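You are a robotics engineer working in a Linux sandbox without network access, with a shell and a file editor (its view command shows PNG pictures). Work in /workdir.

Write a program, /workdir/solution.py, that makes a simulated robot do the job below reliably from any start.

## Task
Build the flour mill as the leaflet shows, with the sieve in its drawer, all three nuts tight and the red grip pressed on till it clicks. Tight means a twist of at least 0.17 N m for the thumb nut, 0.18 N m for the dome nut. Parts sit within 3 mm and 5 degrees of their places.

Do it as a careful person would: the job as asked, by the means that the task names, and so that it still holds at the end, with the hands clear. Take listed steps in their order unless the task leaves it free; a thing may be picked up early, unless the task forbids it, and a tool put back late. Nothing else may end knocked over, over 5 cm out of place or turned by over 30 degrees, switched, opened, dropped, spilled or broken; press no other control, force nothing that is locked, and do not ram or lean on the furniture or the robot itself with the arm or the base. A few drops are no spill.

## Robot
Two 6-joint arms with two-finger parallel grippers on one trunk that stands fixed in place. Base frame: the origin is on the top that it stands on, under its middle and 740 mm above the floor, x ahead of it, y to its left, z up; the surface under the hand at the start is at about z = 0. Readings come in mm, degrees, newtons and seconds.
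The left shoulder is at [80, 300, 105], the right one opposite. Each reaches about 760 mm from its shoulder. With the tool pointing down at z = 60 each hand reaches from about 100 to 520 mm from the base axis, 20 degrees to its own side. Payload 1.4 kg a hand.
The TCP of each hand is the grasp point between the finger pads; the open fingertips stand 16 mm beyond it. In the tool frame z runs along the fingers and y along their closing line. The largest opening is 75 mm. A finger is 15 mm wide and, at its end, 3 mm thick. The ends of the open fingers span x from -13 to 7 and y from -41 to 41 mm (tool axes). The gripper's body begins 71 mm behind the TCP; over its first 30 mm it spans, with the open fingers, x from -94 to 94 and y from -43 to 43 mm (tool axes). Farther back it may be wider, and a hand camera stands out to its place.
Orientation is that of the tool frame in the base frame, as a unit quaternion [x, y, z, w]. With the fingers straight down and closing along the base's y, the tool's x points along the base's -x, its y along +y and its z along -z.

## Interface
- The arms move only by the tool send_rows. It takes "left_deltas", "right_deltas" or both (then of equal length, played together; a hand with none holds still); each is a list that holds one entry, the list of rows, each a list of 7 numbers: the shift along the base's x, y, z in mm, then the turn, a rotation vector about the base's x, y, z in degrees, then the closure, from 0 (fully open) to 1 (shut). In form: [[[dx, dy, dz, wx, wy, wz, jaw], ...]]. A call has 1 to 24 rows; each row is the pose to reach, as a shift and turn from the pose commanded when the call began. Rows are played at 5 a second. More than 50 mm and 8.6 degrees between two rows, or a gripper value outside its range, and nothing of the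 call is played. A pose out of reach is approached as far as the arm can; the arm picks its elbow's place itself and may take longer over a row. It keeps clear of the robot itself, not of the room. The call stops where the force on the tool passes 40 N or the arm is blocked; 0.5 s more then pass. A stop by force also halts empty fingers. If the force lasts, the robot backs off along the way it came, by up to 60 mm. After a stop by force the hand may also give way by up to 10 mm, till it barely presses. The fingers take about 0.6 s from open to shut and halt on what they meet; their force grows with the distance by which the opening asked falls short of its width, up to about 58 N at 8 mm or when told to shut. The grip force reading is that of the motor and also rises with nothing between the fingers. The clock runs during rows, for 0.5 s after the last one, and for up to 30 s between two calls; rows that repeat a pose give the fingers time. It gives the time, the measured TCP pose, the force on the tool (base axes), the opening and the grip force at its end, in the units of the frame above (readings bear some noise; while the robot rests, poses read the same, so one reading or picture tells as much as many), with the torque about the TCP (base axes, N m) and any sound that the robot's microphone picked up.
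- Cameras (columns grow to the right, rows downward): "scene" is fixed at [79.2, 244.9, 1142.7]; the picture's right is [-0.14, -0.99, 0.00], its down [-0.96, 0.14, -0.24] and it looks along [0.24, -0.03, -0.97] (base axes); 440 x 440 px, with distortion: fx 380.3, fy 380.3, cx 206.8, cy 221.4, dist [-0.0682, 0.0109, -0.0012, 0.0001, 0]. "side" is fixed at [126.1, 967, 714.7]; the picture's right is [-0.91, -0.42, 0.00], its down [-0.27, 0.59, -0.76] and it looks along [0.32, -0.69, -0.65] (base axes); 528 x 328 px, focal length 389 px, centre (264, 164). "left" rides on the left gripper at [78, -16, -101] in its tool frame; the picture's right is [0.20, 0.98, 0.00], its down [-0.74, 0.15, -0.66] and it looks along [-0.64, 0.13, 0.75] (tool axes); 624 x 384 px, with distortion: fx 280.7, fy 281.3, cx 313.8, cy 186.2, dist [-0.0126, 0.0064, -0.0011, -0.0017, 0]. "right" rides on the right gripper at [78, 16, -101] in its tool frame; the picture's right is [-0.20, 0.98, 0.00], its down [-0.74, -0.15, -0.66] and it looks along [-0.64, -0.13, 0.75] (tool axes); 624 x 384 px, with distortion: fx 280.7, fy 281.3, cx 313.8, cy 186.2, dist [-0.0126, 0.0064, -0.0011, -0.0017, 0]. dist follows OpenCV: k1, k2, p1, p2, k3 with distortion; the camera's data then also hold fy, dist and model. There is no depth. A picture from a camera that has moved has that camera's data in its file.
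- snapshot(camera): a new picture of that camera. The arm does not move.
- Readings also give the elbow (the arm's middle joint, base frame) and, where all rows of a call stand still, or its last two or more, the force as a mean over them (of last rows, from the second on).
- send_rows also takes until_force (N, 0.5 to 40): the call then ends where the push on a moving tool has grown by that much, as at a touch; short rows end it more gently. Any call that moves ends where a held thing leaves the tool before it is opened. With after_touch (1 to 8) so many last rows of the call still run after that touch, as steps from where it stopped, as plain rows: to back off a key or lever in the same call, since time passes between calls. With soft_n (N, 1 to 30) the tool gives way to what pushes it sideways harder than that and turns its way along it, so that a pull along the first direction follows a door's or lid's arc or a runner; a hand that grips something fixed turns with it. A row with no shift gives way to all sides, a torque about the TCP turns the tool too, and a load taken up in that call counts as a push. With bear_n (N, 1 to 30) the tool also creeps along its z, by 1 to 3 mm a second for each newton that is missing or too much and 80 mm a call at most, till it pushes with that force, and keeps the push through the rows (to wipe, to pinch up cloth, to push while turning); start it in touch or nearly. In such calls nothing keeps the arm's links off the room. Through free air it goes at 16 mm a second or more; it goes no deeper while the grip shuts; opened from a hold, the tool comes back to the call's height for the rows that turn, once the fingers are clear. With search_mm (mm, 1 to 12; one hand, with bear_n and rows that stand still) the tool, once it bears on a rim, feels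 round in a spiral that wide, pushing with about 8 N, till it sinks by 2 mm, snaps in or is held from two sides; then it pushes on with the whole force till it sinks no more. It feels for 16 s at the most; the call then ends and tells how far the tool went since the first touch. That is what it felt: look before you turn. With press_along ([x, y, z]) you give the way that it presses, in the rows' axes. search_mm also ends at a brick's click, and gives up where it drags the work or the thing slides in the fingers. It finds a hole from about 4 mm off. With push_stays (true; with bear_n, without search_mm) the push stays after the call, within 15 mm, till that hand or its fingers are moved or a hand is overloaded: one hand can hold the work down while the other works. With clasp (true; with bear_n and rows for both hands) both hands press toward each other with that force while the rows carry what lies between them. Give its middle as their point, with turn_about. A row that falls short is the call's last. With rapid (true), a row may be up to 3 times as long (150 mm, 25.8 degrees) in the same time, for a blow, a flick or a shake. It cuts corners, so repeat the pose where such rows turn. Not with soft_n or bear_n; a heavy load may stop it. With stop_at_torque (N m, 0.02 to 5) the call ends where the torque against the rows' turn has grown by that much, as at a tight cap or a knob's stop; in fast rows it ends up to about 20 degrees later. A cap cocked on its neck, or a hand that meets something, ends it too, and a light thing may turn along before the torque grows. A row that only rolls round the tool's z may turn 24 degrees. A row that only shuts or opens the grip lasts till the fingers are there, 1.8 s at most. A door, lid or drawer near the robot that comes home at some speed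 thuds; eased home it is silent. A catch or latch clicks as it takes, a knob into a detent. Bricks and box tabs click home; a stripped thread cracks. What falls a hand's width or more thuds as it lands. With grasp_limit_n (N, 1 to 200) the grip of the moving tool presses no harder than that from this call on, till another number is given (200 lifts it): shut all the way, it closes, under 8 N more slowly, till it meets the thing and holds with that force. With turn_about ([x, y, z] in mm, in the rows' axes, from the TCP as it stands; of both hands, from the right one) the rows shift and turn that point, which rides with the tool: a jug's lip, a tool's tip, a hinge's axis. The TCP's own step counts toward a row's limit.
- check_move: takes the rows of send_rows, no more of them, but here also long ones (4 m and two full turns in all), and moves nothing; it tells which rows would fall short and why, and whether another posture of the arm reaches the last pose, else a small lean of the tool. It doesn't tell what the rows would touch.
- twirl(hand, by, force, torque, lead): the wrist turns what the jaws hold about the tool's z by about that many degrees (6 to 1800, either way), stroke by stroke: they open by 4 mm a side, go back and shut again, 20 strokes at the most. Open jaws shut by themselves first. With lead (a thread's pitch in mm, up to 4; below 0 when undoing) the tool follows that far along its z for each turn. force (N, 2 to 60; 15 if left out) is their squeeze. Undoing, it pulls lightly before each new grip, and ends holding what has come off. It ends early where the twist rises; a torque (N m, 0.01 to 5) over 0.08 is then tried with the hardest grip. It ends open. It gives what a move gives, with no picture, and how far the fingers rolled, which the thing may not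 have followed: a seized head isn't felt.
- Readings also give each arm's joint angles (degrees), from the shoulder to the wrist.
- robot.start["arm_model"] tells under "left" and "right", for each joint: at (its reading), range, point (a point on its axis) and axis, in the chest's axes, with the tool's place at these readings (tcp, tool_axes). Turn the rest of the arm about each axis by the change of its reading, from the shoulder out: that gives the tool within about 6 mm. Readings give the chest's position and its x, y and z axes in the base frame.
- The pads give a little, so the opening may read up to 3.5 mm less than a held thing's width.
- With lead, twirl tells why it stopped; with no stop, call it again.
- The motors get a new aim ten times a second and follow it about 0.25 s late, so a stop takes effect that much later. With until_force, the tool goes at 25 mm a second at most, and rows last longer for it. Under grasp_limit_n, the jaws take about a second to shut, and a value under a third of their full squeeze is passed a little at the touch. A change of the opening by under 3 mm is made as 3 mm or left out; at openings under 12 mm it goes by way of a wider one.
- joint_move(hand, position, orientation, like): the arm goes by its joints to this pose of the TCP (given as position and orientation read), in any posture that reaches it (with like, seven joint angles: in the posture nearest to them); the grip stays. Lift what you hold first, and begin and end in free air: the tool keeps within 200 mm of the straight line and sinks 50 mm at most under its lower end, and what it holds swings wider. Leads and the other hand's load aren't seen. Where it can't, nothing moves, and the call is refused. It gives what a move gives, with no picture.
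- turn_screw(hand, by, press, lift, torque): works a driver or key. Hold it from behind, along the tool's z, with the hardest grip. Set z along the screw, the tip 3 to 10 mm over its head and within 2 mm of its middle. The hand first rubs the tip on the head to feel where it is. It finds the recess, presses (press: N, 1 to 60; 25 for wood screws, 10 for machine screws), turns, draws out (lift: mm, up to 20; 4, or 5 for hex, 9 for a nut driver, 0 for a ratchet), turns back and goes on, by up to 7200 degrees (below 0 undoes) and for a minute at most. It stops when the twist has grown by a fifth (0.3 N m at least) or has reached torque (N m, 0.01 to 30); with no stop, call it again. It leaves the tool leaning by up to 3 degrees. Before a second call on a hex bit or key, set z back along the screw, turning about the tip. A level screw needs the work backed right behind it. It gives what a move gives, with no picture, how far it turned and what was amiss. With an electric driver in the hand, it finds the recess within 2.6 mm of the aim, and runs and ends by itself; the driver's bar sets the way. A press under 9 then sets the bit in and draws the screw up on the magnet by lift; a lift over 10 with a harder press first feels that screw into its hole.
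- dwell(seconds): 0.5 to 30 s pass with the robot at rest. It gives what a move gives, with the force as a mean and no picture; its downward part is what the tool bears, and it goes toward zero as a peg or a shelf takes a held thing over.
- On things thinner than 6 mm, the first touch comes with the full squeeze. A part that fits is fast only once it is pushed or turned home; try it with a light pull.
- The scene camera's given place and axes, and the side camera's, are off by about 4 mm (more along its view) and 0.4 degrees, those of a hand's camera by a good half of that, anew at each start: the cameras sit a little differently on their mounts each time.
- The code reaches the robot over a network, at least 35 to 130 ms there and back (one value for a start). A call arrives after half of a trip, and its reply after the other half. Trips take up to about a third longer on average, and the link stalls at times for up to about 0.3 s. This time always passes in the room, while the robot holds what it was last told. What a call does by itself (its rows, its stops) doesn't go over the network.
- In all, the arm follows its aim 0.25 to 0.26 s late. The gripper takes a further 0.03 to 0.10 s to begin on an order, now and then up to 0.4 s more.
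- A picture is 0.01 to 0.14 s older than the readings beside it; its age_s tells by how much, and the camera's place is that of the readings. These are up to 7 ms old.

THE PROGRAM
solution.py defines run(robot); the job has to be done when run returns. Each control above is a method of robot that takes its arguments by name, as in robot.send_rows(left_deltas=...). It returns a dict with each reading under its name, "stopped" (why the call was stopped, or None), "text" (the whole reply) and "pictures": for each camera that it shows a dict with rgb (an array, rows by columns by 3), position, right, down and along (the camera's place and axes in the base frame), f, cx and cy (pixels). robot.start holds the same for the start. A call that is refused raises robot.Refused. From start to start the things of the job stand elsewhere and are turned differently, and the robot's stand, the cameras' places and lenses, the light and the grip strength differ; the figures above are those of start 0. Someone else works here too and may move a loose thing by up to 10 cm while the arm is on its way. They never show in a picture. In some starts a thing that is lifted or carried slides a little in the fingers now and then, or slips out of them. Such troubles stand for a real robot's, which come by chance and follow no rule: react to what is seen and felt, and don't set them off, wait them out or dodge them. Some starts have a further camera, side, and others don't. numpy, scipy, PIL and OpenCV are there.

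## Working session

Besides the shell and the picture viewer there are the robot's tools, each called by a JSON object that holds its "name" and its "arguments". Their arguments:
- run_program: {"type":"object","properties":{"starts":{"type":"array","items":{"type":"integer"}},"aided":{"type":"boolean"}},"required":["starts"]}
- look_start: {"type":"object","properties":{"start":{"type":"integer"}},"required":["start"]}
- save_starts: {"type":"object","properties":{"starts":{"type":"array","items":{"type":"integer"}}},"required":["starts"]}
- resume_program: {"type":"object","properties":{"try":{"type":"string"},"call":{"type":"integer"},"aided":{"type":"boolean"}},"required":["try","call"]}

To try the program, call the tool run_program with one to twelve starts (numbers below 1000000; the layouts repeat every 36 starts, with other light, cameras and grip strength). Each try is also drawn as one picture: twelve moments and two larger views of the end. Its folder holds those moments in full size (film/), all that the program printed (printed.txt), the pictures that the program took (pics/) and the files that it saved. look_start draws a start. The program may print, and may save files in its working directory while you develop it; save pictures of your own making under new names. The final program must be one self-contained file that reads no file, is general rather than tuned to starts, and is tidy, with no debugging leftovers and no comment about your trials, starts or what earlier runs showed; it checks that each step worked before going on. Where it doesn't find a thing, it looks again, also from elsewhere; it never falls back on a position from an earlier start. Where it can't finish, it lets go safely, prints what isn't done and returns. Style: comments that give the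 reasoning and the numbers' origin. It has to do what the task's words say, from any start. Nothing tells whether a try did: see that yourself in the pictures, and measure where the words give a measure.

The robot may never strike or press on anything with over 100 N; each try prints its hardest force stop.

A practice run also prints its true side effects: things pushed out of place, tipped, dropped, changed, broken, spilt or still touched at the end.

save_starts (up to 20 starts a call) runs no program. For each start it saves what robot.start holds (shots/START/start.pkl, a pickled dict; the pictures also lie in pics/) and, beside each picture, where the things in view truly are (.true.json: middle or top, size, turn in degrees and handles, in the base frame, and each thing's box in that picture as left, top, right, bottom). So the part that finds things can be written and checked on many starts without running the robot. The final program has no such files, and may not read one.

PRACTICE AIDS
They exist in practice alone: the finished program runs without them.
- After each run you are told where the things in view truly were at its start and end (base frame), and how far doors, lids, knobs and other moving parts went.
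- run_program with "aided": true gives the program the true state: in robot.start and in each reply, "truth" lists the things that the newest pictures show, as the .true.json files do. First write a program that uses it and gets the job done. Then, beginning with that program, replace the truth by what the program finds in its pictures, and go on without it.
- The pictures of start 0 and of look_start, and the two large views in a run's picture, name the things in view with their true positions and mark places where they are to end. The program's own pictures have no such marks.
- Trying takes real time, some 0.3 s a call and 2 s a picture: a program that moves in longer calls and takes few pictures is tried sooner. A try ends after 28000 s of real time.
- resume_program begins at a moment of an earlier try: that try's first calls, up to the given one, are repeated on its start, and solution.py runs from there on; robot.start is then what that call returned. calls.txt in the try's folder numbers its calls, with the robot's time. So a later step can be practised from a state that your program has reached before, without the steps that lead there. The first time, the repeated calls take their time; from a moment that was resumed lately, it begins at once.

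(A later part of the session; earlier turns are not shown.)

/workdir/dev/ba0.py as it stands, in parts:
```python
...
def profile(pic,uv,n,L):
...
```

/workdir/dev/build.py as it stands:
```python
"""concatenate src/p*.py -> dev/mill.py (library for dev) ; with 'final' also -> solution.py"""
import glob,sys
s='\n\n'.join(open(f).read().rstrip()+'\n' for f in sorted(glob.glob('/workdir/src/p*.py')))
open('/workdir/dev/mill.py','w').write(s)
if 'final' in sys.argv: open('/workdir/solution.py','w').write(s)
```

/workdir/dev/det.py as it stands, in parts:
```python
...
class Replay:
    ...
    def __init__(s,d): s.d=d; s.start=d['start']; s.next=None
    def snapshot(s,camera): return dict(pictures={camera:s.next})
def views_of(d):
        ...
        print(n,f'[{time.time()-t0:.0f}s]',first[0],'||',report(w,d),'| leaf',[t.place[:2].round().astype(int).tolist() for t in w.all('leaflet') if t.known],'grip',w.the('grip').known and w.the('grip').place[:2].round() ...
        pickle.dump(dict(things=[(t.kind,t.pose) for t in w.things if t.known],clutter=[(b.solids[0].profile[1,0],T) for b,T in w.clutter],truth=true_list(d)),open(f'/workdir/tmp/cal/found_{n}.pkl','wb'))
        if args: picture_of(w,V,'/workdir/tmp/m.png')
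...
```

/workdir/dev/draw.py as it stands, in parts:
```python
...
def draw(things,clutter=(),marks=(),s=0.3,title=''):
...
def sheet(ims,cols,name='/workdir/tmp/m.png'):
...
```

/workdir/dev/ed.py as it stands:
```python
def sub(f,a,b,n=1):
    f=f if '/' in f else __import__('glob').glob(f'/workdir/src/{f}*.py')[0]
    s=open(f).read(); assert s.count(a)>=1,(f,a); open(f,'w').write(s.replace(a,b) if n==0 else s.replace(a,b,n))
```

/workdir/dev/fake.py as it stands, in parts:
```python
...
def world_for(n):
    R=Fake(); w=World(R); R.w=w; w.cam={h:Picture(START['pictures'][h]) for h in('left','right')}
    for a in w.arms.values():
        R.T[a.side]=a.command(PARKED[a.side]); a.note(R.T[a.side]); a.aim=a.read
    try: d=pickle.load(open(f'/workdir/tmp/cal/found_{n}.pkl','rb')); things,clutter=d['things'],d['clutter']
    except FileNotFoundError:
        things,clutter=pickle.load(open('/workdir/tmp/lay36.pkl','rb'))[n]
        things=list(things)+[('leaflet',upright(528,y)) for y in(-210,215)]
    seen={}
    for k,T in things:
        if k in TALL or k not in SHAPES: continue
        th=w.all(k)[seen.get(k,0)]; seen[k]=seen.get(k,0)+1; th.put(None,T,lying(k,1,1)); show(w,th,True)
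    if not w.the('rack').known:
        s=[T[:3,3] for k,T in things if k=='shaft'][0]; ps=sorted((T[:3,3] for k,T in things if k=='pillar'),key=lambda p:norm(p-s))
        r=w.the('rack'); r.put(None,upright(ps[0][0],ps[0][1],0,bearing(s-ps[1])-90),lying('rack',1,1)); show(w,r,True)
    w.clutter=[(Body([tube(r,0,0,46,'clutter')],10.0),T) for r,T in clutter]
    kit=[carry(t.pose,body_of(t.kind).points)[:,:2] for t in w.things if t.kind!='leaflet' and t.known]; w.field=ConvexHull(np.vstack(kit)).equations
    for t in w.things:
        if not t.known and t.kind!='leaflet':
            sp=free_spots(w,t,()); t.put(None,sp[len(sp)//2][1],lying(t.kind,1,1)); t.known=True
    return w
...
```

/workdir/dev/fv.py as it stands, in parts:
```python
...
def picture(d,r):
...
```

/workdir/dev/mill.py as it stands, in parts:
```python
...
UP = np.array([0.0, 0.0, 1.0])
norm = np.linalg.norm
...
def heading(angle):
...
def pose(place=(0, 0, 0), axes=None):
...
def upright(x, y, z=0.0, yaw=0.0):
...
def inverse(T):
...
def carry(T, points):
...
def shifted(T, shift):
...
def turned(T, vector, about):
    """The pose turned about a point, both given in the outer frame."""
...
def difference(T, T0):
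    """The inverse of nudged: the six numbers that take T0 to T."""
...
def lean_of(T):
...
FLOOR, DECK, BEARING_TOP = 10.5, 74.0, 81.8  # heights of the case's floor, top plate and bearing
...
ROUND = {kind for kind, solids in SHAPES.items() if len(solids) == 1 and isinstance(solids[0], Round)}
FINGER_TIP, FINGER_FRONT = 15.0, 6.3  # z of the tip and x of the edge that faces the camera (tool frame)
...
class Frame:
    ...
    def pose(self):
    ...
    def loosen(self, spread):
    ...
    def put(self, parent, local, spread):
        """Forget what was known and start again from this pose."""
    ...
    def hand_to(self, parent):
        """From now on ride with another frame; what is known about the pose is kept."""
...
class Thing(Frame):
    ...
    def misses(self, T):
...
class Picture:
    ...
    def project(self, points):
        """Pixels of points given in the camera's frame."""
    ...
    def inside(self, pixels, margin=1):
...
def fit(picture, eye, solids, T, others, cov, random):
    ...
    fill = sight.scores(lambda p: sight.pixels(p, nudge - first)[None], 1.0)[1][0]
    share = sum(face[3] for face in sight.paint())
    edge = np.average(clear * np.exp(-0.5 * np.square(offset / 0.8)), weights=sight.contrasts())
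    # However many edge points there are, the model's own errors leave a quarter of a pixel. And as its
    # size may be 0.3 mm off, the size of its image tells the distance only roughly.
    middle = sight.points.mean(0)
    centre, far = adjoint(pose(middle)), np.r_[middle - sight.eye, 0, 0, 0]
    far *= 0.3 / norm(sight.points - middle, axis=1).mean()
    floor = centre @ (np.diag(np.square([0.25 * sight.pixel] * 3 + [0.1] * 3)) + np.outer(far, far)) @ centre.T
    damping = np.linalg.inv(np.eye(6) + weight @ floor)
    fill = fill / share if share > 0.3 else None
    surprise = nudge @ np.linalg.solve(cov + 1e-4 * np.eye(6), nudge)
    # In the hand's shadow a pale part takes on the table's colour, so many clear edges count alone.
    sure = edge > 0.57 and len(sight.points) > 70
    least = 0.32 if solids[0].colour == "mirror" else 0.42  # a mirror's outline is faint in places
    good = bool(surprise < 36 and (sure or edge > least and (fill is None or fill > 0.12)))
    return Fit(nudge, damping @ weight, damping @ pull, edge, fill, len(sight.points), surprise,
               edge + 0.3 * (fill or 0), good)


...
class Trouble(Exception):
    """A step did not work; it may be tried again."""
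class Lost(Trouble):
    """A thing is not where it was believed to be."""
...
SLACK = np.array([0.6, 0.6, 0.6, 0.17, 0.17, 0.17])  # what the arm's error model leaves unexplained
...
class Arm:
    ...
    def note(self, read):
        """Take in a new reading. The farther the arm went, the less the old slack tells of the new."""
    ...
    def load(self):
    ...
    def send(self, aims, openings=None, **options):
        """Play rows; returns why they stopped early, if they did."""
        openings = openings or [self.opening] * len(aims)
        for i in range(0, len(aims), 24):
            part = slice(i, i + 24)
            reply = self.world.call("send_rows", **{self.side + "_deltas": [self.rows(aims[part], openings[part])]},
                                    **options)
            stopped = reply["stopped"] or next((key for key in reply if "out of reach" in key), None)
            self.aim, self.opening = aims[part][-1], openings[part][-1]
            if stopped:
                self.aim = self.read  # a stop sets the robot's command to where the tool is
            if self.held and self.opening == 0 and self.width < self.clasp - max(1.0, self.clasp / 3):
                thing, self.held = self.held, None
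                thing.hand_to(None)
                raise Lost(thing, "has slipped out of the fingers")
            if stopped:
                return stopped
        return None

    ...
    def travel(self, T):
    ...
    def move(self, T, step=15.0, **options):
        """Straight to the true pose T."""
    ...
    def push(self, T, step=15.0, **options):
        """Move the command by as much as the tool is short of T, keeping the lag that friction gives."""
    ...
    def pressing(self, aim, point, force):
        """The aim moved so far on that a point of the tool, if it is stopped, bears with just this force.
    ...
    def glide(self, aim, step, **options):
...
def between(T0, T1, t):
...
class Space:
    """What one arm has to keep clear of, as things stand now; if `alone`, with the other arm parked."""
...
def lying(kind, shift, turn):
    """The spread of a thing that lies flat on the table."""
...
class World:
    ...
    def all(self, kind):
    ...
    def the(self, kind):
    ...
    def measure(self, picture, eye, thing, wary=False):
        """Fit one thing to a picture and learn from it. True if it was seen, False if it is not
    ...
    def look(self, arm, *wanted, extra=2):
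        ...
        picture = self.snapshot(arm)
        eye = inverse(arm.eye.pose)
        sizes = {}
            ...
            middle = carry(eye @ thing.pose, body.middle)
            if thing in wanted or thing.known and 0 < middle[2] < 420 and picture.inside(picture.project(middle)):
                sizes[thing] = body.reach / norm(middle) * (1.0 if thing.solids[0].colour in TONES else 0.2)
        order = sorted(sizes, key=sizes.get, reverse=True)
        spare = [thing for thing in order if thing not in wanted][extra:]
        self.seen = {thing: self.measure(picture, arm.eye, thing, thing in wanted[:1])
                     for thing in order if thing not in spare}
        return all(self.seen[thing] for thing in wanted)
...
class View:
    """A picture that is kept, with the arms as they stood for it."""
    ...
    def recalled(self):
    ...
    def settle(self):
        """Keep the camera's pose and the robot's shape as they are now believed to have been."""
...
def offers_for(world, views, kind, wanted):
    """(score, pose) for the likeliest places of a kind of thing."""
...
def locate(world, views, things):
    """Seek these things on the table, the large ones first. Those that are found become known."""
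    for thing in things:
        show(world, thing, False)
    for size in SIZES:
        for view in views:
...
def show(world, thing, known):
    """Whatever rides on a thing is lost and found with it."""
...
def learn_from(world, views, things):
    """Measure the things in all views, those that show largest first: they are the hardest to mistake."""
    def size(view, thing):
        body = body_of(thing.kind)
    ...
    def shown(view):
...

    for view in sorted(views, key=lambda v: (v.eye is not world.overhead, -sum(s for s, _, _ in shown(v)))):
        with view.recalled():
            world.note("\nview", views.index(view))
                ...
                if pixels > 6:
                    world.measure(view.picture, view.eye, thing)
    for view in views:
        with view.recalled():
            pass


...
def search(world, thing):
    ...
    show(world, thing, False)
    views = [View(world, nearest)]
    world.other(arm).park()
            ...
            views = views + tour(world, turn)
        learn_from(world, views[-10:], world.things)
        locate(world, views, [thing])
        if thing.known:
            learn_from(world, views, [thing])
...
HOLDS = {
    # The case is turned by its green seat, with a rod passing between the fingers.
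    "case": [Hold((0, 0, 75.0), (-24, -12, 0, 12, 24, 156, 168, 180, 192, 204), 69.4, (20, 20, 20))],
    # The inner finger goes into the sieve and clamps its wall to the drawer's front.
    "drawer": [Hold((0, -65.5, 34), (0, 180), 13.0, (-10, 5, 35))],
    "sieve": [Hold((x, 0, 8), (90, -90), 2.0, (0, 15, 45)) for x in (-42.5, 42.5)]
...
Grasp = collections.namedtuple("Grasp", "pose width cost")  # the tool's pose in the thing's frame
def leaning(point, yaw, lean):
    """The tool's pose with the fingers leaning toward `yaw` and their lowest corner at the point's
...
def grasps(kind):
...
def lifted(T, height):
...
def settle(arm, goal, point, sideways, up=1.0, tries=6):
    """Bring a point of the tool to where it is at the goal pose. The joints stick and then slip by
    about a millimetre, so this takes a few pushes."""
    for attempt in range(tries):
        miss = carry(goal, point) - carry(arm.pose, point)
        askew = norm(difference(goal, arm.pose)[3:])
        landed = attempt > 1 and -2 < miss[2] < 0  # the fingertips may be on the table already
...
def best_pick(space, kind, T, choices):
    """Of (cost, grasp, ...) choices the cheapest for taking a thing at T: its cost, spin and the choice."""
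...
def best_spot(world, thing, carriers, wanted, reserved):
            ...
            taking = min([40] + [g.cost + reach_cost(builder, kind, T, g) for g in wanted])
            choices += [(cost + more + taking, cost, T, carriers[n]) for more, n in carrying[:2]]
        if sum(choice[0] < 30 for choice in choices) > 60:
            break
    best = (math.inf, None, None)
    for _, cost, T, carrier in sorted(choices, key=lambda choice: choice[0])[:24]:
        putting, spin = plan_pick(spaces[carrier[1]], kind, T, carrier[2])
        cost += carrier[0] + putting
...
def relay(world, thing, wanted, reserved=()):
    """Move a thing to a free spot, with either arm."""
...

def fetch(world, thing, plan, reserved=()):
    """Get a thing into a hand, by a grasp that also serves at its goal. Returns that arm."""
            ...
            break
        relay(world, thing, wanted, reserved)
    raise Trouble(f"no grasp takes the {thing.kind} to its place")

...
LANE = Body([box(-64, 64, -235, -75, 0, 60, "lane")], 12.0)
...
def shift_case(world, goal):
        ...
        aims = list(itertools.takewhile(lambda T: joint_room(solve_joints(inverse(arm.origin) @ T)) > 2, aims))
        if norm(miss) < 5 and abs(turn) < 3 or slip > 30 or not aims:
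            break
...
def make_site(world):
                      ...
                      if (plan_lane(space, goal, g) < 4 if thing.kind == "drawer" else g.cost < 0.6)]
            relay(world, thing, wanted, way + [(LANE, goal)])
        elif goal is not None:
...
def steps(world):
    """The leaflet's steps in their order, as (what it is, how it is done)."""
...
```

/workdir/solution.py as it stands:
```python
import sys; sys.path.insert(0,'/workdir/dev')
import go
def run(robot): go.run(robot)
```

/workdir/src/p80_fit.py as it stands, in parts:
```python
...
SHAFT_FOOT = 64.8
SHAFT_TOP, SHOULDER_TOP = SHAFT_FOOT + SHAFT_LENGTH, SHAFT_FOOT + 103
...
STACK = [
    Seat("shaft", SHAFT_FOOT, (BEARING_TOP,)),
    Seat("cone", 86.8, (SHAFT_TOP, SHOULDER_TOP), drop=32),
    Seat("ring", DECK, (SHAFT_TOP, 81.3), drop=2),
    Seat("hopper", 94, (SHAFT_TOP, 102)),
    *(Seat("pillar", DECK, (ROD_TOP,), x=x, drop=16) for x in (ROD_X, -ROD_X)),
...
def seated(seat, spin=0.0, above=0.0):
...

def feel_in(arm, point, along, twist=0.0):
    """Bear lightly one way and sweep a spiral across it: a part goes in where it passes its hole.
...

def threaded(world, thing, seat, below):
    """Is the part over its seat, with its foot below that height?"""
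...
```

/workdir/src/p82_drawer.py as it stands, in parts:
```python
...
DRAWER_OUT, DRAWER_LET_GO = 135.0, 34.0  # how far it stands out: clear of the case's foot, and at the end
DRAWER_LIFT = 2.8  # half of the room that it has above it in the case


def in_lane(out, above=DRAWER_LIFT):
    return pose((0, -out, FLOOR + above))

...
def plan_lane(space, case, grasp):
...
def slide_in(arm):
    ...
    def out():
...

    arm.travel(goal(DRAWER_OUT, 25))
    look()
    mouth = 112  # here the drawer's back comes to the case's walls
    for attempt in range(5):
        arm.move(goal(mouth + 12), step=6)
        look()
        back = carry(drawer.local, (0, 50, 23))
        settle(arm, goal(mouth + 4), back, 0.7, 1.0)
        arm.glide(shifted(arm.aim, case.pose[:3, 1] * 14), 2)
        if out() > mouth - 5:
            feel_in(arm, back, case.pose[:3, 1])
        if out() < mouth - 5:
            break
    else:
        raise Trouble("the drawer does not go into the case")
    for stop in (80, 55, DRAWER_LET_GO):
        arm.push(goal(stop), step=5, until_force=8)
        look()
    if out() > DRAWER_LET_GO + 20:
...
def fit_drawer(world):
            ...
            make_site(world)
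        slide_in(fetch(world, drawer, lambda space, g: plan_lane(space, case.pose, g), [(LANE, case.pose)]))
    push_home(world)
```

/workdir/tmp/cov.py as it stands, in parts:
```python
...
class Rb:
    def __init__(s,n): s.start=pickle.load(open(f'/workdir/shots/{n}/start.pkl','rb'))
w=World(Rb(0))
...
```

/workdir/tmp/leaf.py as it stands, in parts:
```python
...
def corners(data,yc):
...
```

```bash
cd /workdir && export PYTHONPATH=$PYTHONPATH:/workdir/tmp:/workdir/dev:/workdir/src OMP_NUM_THREADS=1; python - <<'EOF'
from ed import sub
# vision: surprise with the floor; rough leaflet
sub('p40',"""    floor = centre @ (np.diag(np.square([0.25 * sight.pixel] * 3 + [0.1] * 3)) + np.outer(far, far)) @ centre.T
""","""    floor = centre @ (np.diag(np.square([0.25 * sight.pixel] * 3 + [0.1] * 3)) + np.outer(far, far)) @ centre.T
    if solids[0].colour == "paper":  # a folded card has no exact shape
        floor *= 25
""")
sub('p40',"surprise = nudge @ np.linalg.solve(cov + 1e-4 * np.eye(6), nudge)","surprise = nudge @ np.linalg.solve(cov + floor, nudge)")
sub('p60',"""            if thing in wanted or thing.known and 0 < middle[2] < 420 and picture.inside(picture.project(middle)):
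""","""            near = 0 < middle[2] < 420 and picture.inside(picture.project(middle))
            if thing in wanted or near and thing.known and thing.kind != "leaflet":
""")
sub('p60',"""self.measure(picture, arm.eye, thing, thing in wanted[:1])
""","""self.measure(picture, arm.eye, thing, thing in wanted[:1] or thing in wanted and thing.parent)
""")
sub('p50',"""                thing.hand_to(None)
""","""                thing.hand_to(None)
                thing.known = False
""")
# search
sub('p62',"""    for view in sorted(views, key=lambda v: (v.eye is not world.overhead, -sum(s for s, _, _ in shown(v)))):
""","""    votes = collections.Counter()
    for view in sorted(views, key=lambda v: (v.eye is not world.overhead, -sum(s for s, _, _ in shown(v)))):
""")
sub('p62',"""                    world.measure(view.picture, view.eye, thing)
    for view in views:
        with view.recalled():
            pass
""","""                    votes[thing] += {True: 1, False: -1, None: 0}[world.measure(view.picture, view.eye, thing)]
    for view in views:
        with view.recalled():
            pass
    return votes
""")
sub('p62','''those that show largest first: they are the hardest to mistake."""''','''those that show largest first: they are the hardest to mistake.
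    Tells for each in how many more views it was seen than missed."""''')
sub('p64',"""    show(world, thing, False)
    views = [View""","""    views = [View""")
sub('p64',"""        learn_from(world, views[-10:], world.things)
        locate(world, views, [thing])
""","""        if learn_from(world, views[-10:], world.things)[thing] > 1 and thing.misses(last) < 2:
            world.note("found", thing.kind, "where it was")
            return True
        locate(world, views, [thing])
""")
# settle without wind-up
sub('p70',"""    for attempt in range(tries):
        miss = carry(goal, point) - carry(arm.pose, point)
""","""    lag = (arm.aim - arm.read)[:3, 3]
    for attempt in range(tries):
        if norm((arm.aim - arm.read)[:3, 3] - lag) > 7:  # more than friction explains: something is in the way
            break
        miss = carry(goal, point) - carry(arm.pose, point)
""")
# spots
sub('p75',"""            choices += [(cost + more + taking, cost, T, carriers[n]) for more, n in carrying[:2]]
        if sum(choice[0] < 30 for choice in choices) > 60:
            break
    best = (math.inf, None, None)
    for _, cost, T, carrier in sorted(choices, key=lambda choice: choice[0])[:24]:
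        putting""","""            choices += [(cost + more + taking, cost, T, carriers[n]) for more, n in carrying[:3] if more < math.inf]
        if sum(choice[0] < 30 for choice in choices) > 300:
            break
    best = (math.inf, None, None)
    for n, (least, cost, T, carrier) in enumerate(sorted(choices, key=lambda choice: choice[0])[:400]):
        if best[0] < least + n / 10:  # the longer the search, the more it settles for
            break
        putting""")
sub('p82',"lambda space, g: plan_lane(space, case.pose, g), [(LANE, case.pose)]))","lambda space, g: plan_lane(space, case.pose, g)))")
sub('p75',"def fetch(world, thing, plan, reserved=()):","def fetch(world, thing, plan):")
sub('p75',"relay(world, thing, wanted, reserved)\n    raise","relay(world, thing, wanted)\n    raise")
sub('p90',"if norm(miss) < 5 and abs(turn) < 3","if norm(miss) < 8 and abs(turn) < 3")
sub('p90',"relay(world, thing, wanted, way + [(LANE, goal)])","""relay(world, thing, wanted, way + [(LANE, goal)] * (thing.kind != "drawer"))""")
# drawer
sub('p82',"""DRAWER_LIFT = 2.8  # half of the room that it has above it in the case


def in_lane(out, above=DRAWER_LIFT):
    return pose((0, -out, FLOOR + above))""","""DRAWER_FOOT, DRAWER_LIFT = 12.0, 1.2  # it has 4 mm of room above it, and may as well touch below
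LEDGE, MOUTH = 121.5, 112.0  # here its back is over the case's foot but short of its top, and at its walls


def in_lane(out, above=DRAWER_LIFT):
    return pose((0, -out, DRAWER_FOOT + above))""")
s=open('src/p82_drawer.py').read()
a=s.index('    arm.travel(goal(DRAWER_OUT, 25))'); b=s.index('    for stop in (80')
s=s[:a]+'''    arm.travel(goal(DRAWER_OUT, 25))
    look()
    for attempt in range(4):
        back = carry(drawer.local, (0, 50, 0))
        settle(arm, goal(LEDGE + 4, 9), back, 2.5, 2.5)
        look()
        settle(arm, goal(LEDGE, 6), back, 1.2, 2)
        settle(arm, goal(LEDGE, 0.5), back, 0.8, 1)
        world.note("ledge", difference(drawer.pose, case.pose @ in_lane(0, 0)))
        arm.glide(shifted(arm.aim, case.pose[:3, 1] * (out() - MOUTH + 12)), 2)
        if out() > MOUTH - 5:
            feel_in(arm, back, case.pose[:3, 1], 1 + attempt / 3)
        if out() < MOUTH - 5:
            break
        arm.move(goal(DRAWER_OUT, 9), step=6)
    else:
        raise Trouble("the drawer does not go into the case")
'''+s[b:]
open('src/p82_drawer.py','w').write(s)
# lower
s=open('src/p80_fit.py').read()
a=s.index('def feel_in'); b=s.index('def threaded')
s=s[:a]+'''def feel_in(arm, point, along, width, twist=0.0):
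    """Bear lightly one way and sweep a spiral across it: a part goes in where it passes its hole.
    The joints' friction takes up the first 3 mm or so of the spiral's radius."""
    centre, about = arm.aim, carry(arm.aim, point)
    across = np.linalg.svd(along[None])[2][1:]
    aims = []
    for k in range(int(22 * width)):
        aim = turned(centre, UP * twist * math.sin(k / 2), about)
        aims.append(arm.pressing(shifted(aim, heading(45 * k)[:2] @ across * (1.5 + k / 4)), point, along * 1.0))
    arm.send([between(centre, aims[0], 0.5), *aims, centre])


def lower(arm, thing, seat, spin, release):
    """Thread the held part down to its seat, or to so far above it."""
    world = arm.world
    base, shaft = world.the(seat.on), world.the("shaft")
    end, guides = seat.z + seat.thread + release, [base]
    if SHAFT_TOP in seat.gates:  # the shaft leans by up to a degree in the play of its bearing
        shaft.put(base, seated(STACK[0]), [0.2, 0.2, 0.3, 0.7, 0.7, 0])
        guides.append(shaft)

    def place(z, gate):
        T = base.pose @ upright(seat.x, seat.y, z, spin)
        return pose(carry(shaft.pose, UP * (z - SHAFT_FOOT)), T[:3, :3]) if gate in (SHAFT_TOP, SHOULDER_TOP) else T

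    def goal(z, gate):
        return place(z, gate) @ inverse(thing.local)

    def look(*wanted):
        thing.loosen([0.1, 0.1, 0.1, 0.3, 0.3, 0.2])
        world.look(arm, thing, *wanted)
        return any(world.seen[guide] is not False for guide in wanted)

    def enter(gate):
        """A part that stands on the rim sinks by 2 or 3 mm too, as the fingers and the wrist give."""
        passed = max(gate - 6, (gate + end) / 2 - 0.5)
        for attempt in range(3):
            if threaded(world, thing, seat, passed):
                return True
            if attempt:
                arm.move(goal(gate + 6, gate), step=6)
            elif not descend(gate + 5, gate):
                return False
            look(*guides[:1 + (gate == SHAFT_TOP)])
            settle(arm, goal(gate + 2.5, gate), thing.local[:3, 3], 0.6, 1.5)
            world.note("aligned", difference(thing.pose, place(gate, gate)))
            arm.glide(lifted(arm.aim, -4.5 - min(9, gate - end + 2)), 1.5)
            world.note("sank to", difference(thing.pose, place(gate, gate)))
            if not threaded(world, thing, seat, passed):
                feel_in(arm, thing.local[:3, 3], -UP, 1 + attempt / 3, 0 if thing.kind in ROUND else 2)
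                world.note("felt", difference(thing.pose, place(gate, gate)))
        return threaded(world, thing, seat, passed)

    def descend(z, gate):
        if not threaded(world, thing, seat, z + 1):
            arm.push(goal(z, gate), step=5, until_force=7)
        return threaded(world, thing, seat, z + 4.5)

    if not threaded(world, thing, seat, seat.gates[0]):
        arm.travel(goal(seat.gates[0] + 16, None))
        if not look(*guides):
            arm.tool.loosen(3 * SLACK)
            if not look(*guides):
                raise Lost(base)
        settle(arm, goal(seat.gates[0] + 10, seat.gates[0]), thing.local[:3, 3], 4, 5, tries=2)
    if all(map(enter, seat.gates)) and descend(end + 1, seat.gates[-1]):
        short = (goal(end, seat.gates[-1]) - arm.pose)[2, 3]
        arm.glide(lifted(arm.aim, short - (0 if release else 3)), 3)
        look(base)
        world.note("end", difference(thing.pose, place(end, seat.gates[-1])))
        if norm((thing.pose - place(end, seat.gates[-1]))[:2, 3]) < 4.5:
            return
    arm.move(lifted(arm.pose, 10), step=5)
    arm.move(goal(seat.gates[0] + 16, None), step=8)
    thing.loosen([1, 1, 1, 3, 3, 1])
    arm.tool.loosen(2 * SLACK)
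    raise Trouble(f"the {thing.kind} does not go on")


'''+s[b:]
open('src/p80_fit.py','w').write(s)
EOF
python dev/build.py; grep -n "FLOOR" src/*.py | grep -v RACK_FLOOR; (timeout 250 python dev/fake.py 5 -v > tmp/f0.txt 2>&1 & timeout 250 python dev/fake.py 32 -v > tmp/f1.txt 2>&1; wait); for f in tmp/f0.txt tmp/f1.txt; do grep -E "way|spot|site|^[0-9]|Err|line" $f | cut -c1-300; done
```

```text
src/p20_models.py:7:FLOOR, DECK, BEARING_TOP = 10.5, 74.0, 81.8  # heights of the case's floor, top plate and bearing
src/p20_models.py:38:        box(-75, 75, -75, 75, 0, FLOOR, "black"), box(-68, 68, -68, 68, 62, DECK, "brown"),
src/p20_models.py:39:        box(-62, -51.5, -62, 62, FLOOR, 62, "brown"), box(51.5, 62, -62, 62, FLOOR, 62, "brown"),
src/p20_models.py:40:        box(-52, 52, 52, 62, FLOOR, 62, "brown", False), tube(34.7, 30.2, DECK, 81.3, "green"),
    way sieve 4.8 left 15 [np.float64(4.5)]
    site 16.0 [257.4 335.4] 103 to [337.4 351.4] -132 ['drawer']
    spot drawer left [330. 560.] -90 1.7
    site 10.1 [257.4 335.4] 103 to [337.4 351.4] -132 []
    site 0.9 [337.6 351.3] -131 to [337.6 351.3] -131 []
    way drawer 1.0 left 5 [np.float64(0.6)]
    way shaft 0.2 left 25 [np.float64(0.1)]
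    way cone 8.0 left 35 [np.float64(5.3)]
    way ring 5.2 left 50 [np.float64(4.2)]
    way hopper 0.5 left 30 [np.float64(0.4)]
    way pillar 3.3 left 35 [np.float64(3.2)]
    way pillar 3.6 left 30 [np.float64(3.5)]
    way bridge 6.4 left 25 [np.float64(0.8)]
    way thumb nut 0.5 left 30 [np.float64(0.4)]
    way thumb nut 2.6 left 25 [np.float64(0.7)]
    way bush 5.3 left 30 [np.float64(4.4)]
    way spacer 1.7 left 30 [np.float64(1.6)]
    way crank 13.9 left 40 [np.float64(9.4)]
    way dome nut 1.5 left 35 [np.float64(0.2)]
    way grip 1.4 left 35 [np.float64(0.1)]
5 OK cpu 167 sim 903 calls 485 pics 211 relays [] sites [] 0 hard [] ['the drawer 54', 'the cone 52', 'the bridge 9', 'the bush 9', 'the grip 9'] 
    way sieve 5.9 left 10 [np.float64(4.3)]
    site 18.5 [431.9 471.5] 2 to [335.9 407.5] -121 ['ring']
    spot ring left [249.9 220. ] -60 5.0
    site 14.4 [431.9 471.5] 2 to [335.9 407.5] -121 []
    site 9.0 [343.4 412.4] -112 to [343.4 412.4] -112 ['thumb nut']
    spot thumb nut left [390. 580.] 45 3.2
    site 5.5 [343.4 412.4] -112 to [343.4 412.4] -112 []
    way drawer inf left None [np.float64(0.6)]
    spot drawer left [140.  542.7] 150 3.2
    way drawer 1.7 left 5 [np.float64(0.6)]
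    way shaft 0.1 left 25 [np.float64(0.0)]
    way cone inf left None [np.float64(5.1)]
32 FAIL the cone: neither hand gets at the cone in fit_part bring fetch relay cpu 43 sim 198 calls 120 pics 59 relays [] sites [] 0 hard [] ['the drawer 33'] 
```

```bash
cd /workdir && export PYTHONPATH=$PYTHONPATH:/workdir/tmp:/workdir/dev:/workdir/src OMP_NUM_THREADS=1; cat > tmp/t.py <<'EOF'
from fake import *
import draw
World.note=lambda s,*a:None
n=int(sys.argv[1]); w=world_for(n)
def im(): return draw.draw([(t.kind,t.pose) for t in w.things if t.known],[(b.solids[0].profile[1,0],T) for b,T in w.clutter],s=0.6)
ims=[im()]
for name,step in list(steps(w))[1:]:
    try: step(w)
    except Trouble as e: print(name,e); break
ims.append(im()); draw.sheet(ims,2); print([(t.kind,t.place[:2].round().tolist()) for t in w.things])
w.robot=None; pickle.dump(w,open('/workdir/tmp/w.pkl','wb'))
EOF
python tmp/t.py 32
```

```text
Traceback (most recent call last):
  File "/workdir/tmp/t.py", line 8, in <module>
    try: step(w)
         ~~~~^^^
  File "/workdir/dev/mill.py", line 2259, in fit_part
    arm, spin = bring(world, thing, seat, turns)
                ~~~~~^^^^^^^^^^^^^^^^^^^^^^^^^^^
  File "/workdir/dev/mill.py", line 2246, in bring
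    arm = fetch(world, thing, plan)
  File "/workdir/dev/mill.py", line 2044, in fetch
    pick(arm, thing, grasp, spin)
    ~~~~^^^^^^^^^^^^^^^^^^^^^^^^^
  File "/workdir/dev/mill.py", line 1873, in pick
    take_hold(arm, thing, grasp, spin)
    ~~~~~~~~~^^^^^^^^^^^^^^^^^^^^^^^^^
  File "/workdir/dev/mill.py", line 1865, in take_hold
    reach_for(arm, thing, grasp, spin, (PICK_HEIGHTS[-1], 22, 3))
    ~~~~~~~~~^^^^^^^^^^^^^^^^^^^^^^^^^^^^^^^^^^^^^^^^^^^^^^^^^^^^
  File "/workdir/dev/mill.py", line 1841, in reach_for
    if not world.look(arm, thing):
           ~~~~~~~~~~^^^^^^^^^^^^
  File "/workdir/dev/h.py", line 63, in look
    if SAVE[0]: os.makedirs('ov',exist_ok=True); cv2.imwrite(f'ov/{N[0]:04d}.jpg',overlay(self,self.lastpic,arm.eye.pose,self.seen),[1,88])
                                                                                               ^^^^^^^^^^^^
AttributeError: 'World' object has no attribute 'lastpic'
```

View /workdir/tmp/m.png

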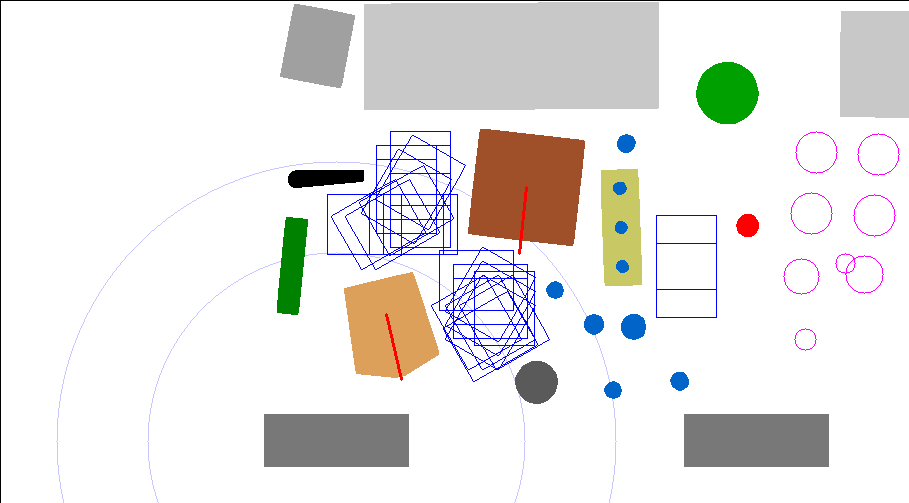

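```bash
cd /workdir && export PYTHONPATH=$PYTHONPATH:/workdir/tmp:/workdir/dev:/workdir/src OMP_NUM_THREADS=1; sed -i '1s/from h import/from mill import/' dev/draw.py; cp tmp/t.py dev/upto.py; python dev/upto.py 32
```

```text
the cone neither hand gets at the cone
[('leaflet', [525.0, -224.0]), ('leaflet', [537.0, 528.0]), ('case', [343.0, 412.0]), ('drawer', [343.0, 412.0]), ('sieve', [335.0, 416.0]), ('rack', [399.0, 268.0]), ('shaft', [343.0, 412.0]), ('pillar', [343.0, 263.0]), ('pillar', [399.0, 268.0]), ('cone', [149.0, 316.0]), ('ring', [250.0, 220.0]), ('hopper', [423.0, 137.0]), ('bridge', [176.0, 691.0]), ('thumb nut', [205.0, 320.0]), ('thumb nut', [390.0, 580.0]), ('bush', [172.0, 254.0]), ('spacer', [175.0, 110.0]), ('crank', [313.0, 648.0]), ('dome nut', [258.0, 305.0]), ('grip', [286.0, 141.0])]
```

View /workdir/tmp/m.png

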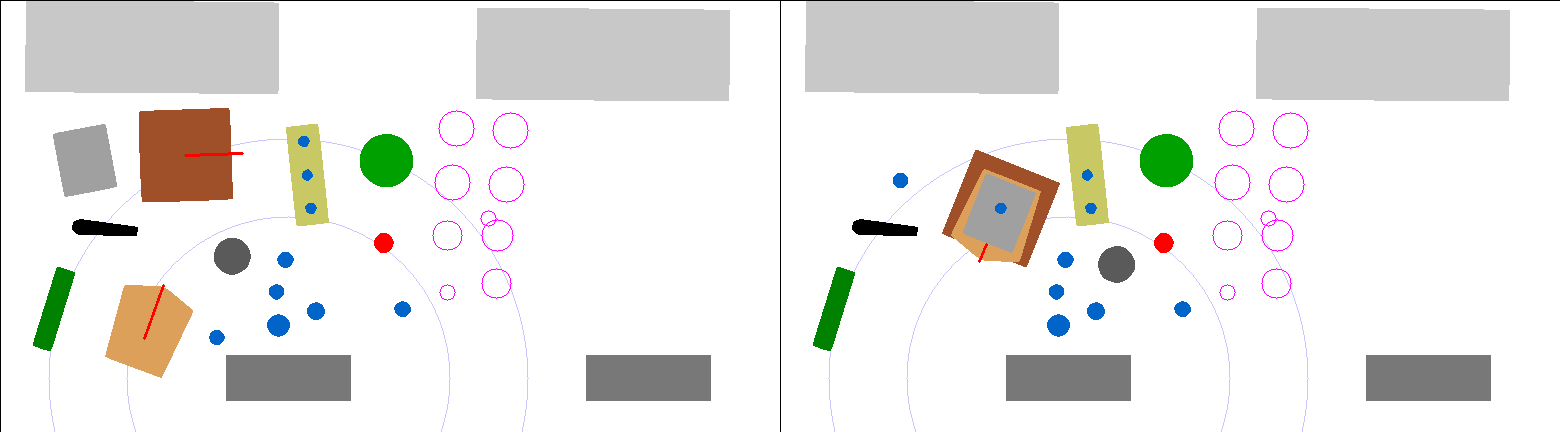

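```bash
cd /workdir && export PYTHONPATH=$PYTHONPATH:/workdir/tmp:/workdir/dev:/workdir/src OMP_NUM_THREADS=1; python - <<'EOF'
from ed import sub
sub('p70',"""    return pose(np.array(point, float) - heading(yaw) * back - axes @ (FINGER_FRONT, 0, FINGER_TIP), axes)""",
"""    corners = np.array([(FINGER_FRONT, 0, FINGER_TIP), (-7, 0, FINGER_TIP - 1)]) @ axes.T
    return pose(point - heading(yaw) * back - np.r_[corners[0, :2], corners[:, 2].min()], axes)""")
EOF
python dev/build.py; cat > tmp/t.py <<'EOF'
from fake import *
World.note=lambda s,*a:None
for n in range(int(sys.argv[1]),36,2):
    w=world_for(n); out=[]
    for t in w.things:
        if t.kind in('leaflet','rack','case'): continue
        def best(G):
            r=[best_pick(Space(a,[t],alone=True),t.kind,t.pose,[(g.cost/2,g) for g in G]) for a in (w.builder,w.helper)]
            k=int(r[1][0]<r[0][0]); return r[k][0],'lr'[k],r[k][2]
        c=best_pick(Space(w.builder,[t],alone=True),t.kind,t.pose,[(g.cost/2,g) for g in grasps(t.kind)])[0]
        if c<6: continue
        c,s,ch=best(grasps(t.kind))
        if c>6:
            G=[Grasp(leaning(h.point,y,l),h.width,abs(l-h.leans[1])/20) for h in HOLDS[t.kind] for y in h.yaws for l in [*range(-40,h.leans[0],10),*range(h.leans[2]+5,66,5)]]
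            c2,s2,ch=best(G)
            out.append(f"{t.kind}@{t.place[:2].round().astype(int)} r{norm(t.place[:2]-(60,300)):.0f}: {c:.0f}{s} -> {c2:.0f}{s2}"+(f" lean {ch[1].cost*20:.0f}off {180-lean_of(ch[1].pose):.0f}" if ch else ''))
    if out: print(n,' | '.join(out),flush=True)
EOF
(timeout 550 python tmp/t.py 0 > tmp/f0.txt 2>&1 & timeout 550 python tmp/t.py 1 > tmp/f1.txt 2>&1; wait); sort -n tmp/f0.txt tmp/f1.txt
```

```text
1 sieve@[623 333] r564: infl -> infl
3 thumb nut@[497  65] r496: infl -> infl | crank@[640 385] r586: infl -> infl
4 crank@[525 362] r469: infl -> 6l lean 20off 50
7 hopper@[ 588 -270] r777: infl -> infl | crank@[598 293] r538: infl -> infl
8 thumb nut@[ 114 -215] r518: 8l -> infl
9 drawer@[195 206] r165: infl -> infl
14 hopper@[ 592 -282] r789: infl -> infl
15 thumb nut@[ 141 -281] r587: infl -> infl | dome nut@[ 572 -290] r781: infl -> infl
20 spacer@[598  66] r587: infl -> infl | crank@[646 591] r654: infl -> 4l lean 20off 50
21 hopper@[ 614 -254] r783: infl -> infl
28 sieve@[625 291] r565: infl -> infl | bridge@[204 357] r155: infl -> 2l lean 55off 20 | spacer@[ 586 -288] r789: infl -> infl
30 crank@[592 308] r532: infl -> infl
32 cone@[149 316] r90: infl -> infl
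34 bridge@[239 317] r180: infl -> 1l lean 45off 10 | thumb nut@[ 591 -243] r759: infl -> infl
35 grip@[330 180] r295: infl -> infl
```

```bash
cd /workdir && export PYTHONPATH=$PYTHONPATH:/workdir/tmp:/workdir/dev:/workdir/src OMP_NUM_THREADS=1; ls shots | sort -n | tr '\n' ' '; cat > tmp/t.py <<'EOF'
from det import *
World.note=lambda s,*a:None; World.log_fit=lambda *a:None
L=pickle.load(open('/workdir/tmp/lay36.pkl','rb'))
for n in range(int(sys.argv[1]),36,2):
    if os.path.exists(f'/workdir/tmp/cal/found_{n}.pkl'): continue
    if os.path.exists(f'/workdir/tmp/cal/found_{n+36}.pkl'): os.system(f'cp /workdir/tmp/cal/found_{n+36}.pkl /workdir/tmp/cal/found_{n}.pkl'); continue
    st=pickle.load(open(f'/workdir/shots/{n}/start.pkl','rb')); R=Replay(dict(start=st)); w=World(R); R.next=st['pictures']['scene']; V=[View(w)]
    things,clutter=L[n]; seen={}
    for k,T in things:
        if k in TALL or k not in SHAPES: continue
        th=w.all(k)[seen.get(k,0)]; seen[k]=seen.get(k,0)+1; th.put(None,T,lying(k,1,1)); th.known=True
    learn_from(w,V,w.things)
    out=list(things)
    for kind,c in(('leaflet',2),('grip',1)):
        offers=sorted(offers_for(w,V,kind,c),key=lambda o:-o[0]); got=[]
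        for s,T in offers:
            if len(got)<c and all(norm((T-o)[:2,3])>400 for o in got) and (kind!='leaflet' or abs(T[0,3]-530)<30): got.append(T); print(n,kind,round(s,1),T[:2,3],end=' | ')
        out+=[(kind,T) for T in got]
    print(flush=True)
    pickle.dump(dict(things=out,clutter=clutter),open(f'/workdir/tmp/cal/found_{n}.pkl','wb'))
EOF
(timeout 550 python tmp/t.py 0 > tmp/f0.txt 2>&1 & timeout 550 python tmp/t.py 1 > tmp/f1.txt 2>&1; wait); sort -n tmp/f0.txt tmp/f1.txt | sed -E 's/ +/ /g; s/[0-9]+ (leaflet|grip)/\1/2g'
```

```text
0 1 2 3 4 5 6 7 8 9 10 11 12 13 14 15 16 17 18 19 20 21 22 23 24 25 26 27 28 29 30 31 32 33 34 35 36 37 38 39 12 leaflet 1.5 [526.8 134.2] | grip 1.6 [ 415.4 -123.7] | 
13 leaflet 1.1 [ 528.4 -328.2] | leaflet 0.9 [523.3 358. ] | grip 1.5 [169.1 125.6] | 
14 leaflet 1.5 [504.8 41.7] | grip 1.6 [279.6 -39.4] | 
15 leaflet 1.6 [526.4 35.1] | grip 1.5 [478.4 -39. ] | 
16 grip 1.6 [323.7 189.9] | 
17 leaflet 1.7 [526.6 336.1] | grip 1.5 [210.1 201.3] | 
19 leaflet 1.3 [528.3 133.5] | grip 1.7 [ 306.4 -130.5] | 
20 leaflet 1.4 [527.7 336.1] | leaflet 0.4 [ 530. -115.] | grip 1.6 [309.4 25.6] | 
21 leaflet 1.7 [525.9 34.8] | grip 1.5 [ 296.6 -295.5] | 
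22 leaflet 1.7 [532.3 28.4] | grip 1.5 [ 267.7 -294. ] | 
23 leaflet 1.8 [526.4 34.5] | grip 1.6 [261.2 -71.4] | 
24 leaflet 1.9 [527.7 35.2] | grip 1.8 [146.8 -59.4] | 
25 leaflet 1.5 [526.5 34.8] | grip 1.6 [300.8 34. ] | 
26 leaflet 1.7 [518.5 356.7] | grip 1.6 [191.3 62.1] | 
27 leaflet 1.8 [525.8 35. ] | grip 1.6 [ 357.4 -299.8] | 
28 leaflet 1.7 [530.1 -19.2] | grip 0.6 [386. 167.] | 
29 leaflet 1.6 [525.9 29. ] | grip 1.7 [108. -55.3] | 
30 leaflet 1.7 [525.8 34.9] | grip 1.7 [ 153.7 -252. ] | 
31 leaflet 1.4 [530.3 129.8] | grip 1.5 [ 370.4 -207.5] | 
33 leaflet 1.7 [531.2 58.2] | grip 0.9 [ 515.7 -264.3] | 
34 leaflet 1.5 [527.5 36.6] | grip 1.6 [283.5 -53.9] | 
35 grip 1.6 [460.8 13.2] | 
```

```bash
cd /workdir && export PYTHONPATH=$PYTHONPATH:/workdir/tmp:/workdir/dev:/workdir/src OMP_NUM_THREADS=1; python - <<'EOF'
import pickle
from mill import *
# complete the leaflets: the flour mill's stands at about the case's y; the other 660 to its right
for n in range(36):
    f=f'/workdir/tmp/cal/found_{n}.pkl'; d=pickle.load(open(f,'rb')); L=[T for k,T in d['things'] if k=='leaflet']
    if n==20: L=L[:1]
    if not L: L=[upright(527,{16:336,35:135}[n])]
    if len(L)==1: L.append(shifted(L[0],(0,-660,0)))
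    d['things']=[x for x in d['things'] if x[0]!='leaflet']+[('leaflet',T) for T in L]; pickle.dump(d,open(f,'wb'))
EOF
cat > dev/picks.py <<'EOF'
from fake import *
World.note=lambda s,*a:None
for n in range(int(sys.argv[1]),36,2):
    w=world_for(n); out=[]
    for t in w.things:
        if t.kind in('leaflet','rack','case'): continue
        def best(G):
            r=[best_pick(Space(a,[t],alone=True),t.kind,t.pose,[(g.cost/2,g) for g in G]) for a in (w.builder,w.helper)]
            k=int(r[1][0]<r[0][0]); return r[k][0],'lr'[k],r[k][2]
        c=best_pick(Space(w.builder,[t],alone=True),t.kind,t.pose,[(g.cost/2,g) for g in grasps(t.kind)])[0]
        if c<6: continue
        c,s,ch=best(grasps(t.kind))
        if c>6:
            G=[Grasp(leaning(h.point,y,l),h.width,abs(l-h.leans[1])/20) for h in HOLDS[t.kind] for y in h.yaws for l in [*range(-40,h.leans[0],10),*range(h.leans[2]+5,66,5)]]
            c2,s2,ch=best(G)
            out.append(f"{t.kind}@{t.place[:2].round().astype(int)} r{norm(t.place[:2]-(60,300)):.0f}: {c:.0f}{s} -> {c2:.0f}{s2}"+(f" lean {ch[1].cost*20:.0f}off {180-lean_of(ch[1].pose):.0f}" if ch else ''))
    if out: print(n,' | '.join(out),flush=True)
EOF
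(timeout 550 python dev/picks.py 0 > tmp/f0.txt 2>&1 & timeout 550 python dev/picks.py 1 > tmp/f1.txt 2>&1; wait); sort -n tmp/f0.txt tmp/f1.txt
```

```text
3 thumb nut@[497  58] r500: infl -> infl
8 thumb nut@[ 111 -210] r513: infl -> infl
15 thumb nut@[ 141 -281] r587: infl -> infl
20 spacer@[598  66] r587: infl -> 1r lean 15off 45 | crank@[646 591] r654: infl -> 4l lean 20off 50
28 bridge@[204 357] r155: infl -> 2l lean 55off 20
32 cone@[149 316] r90: infl -> infl
34 bridge@[239 317] r180: infl -> 1l lean 45off 10
```

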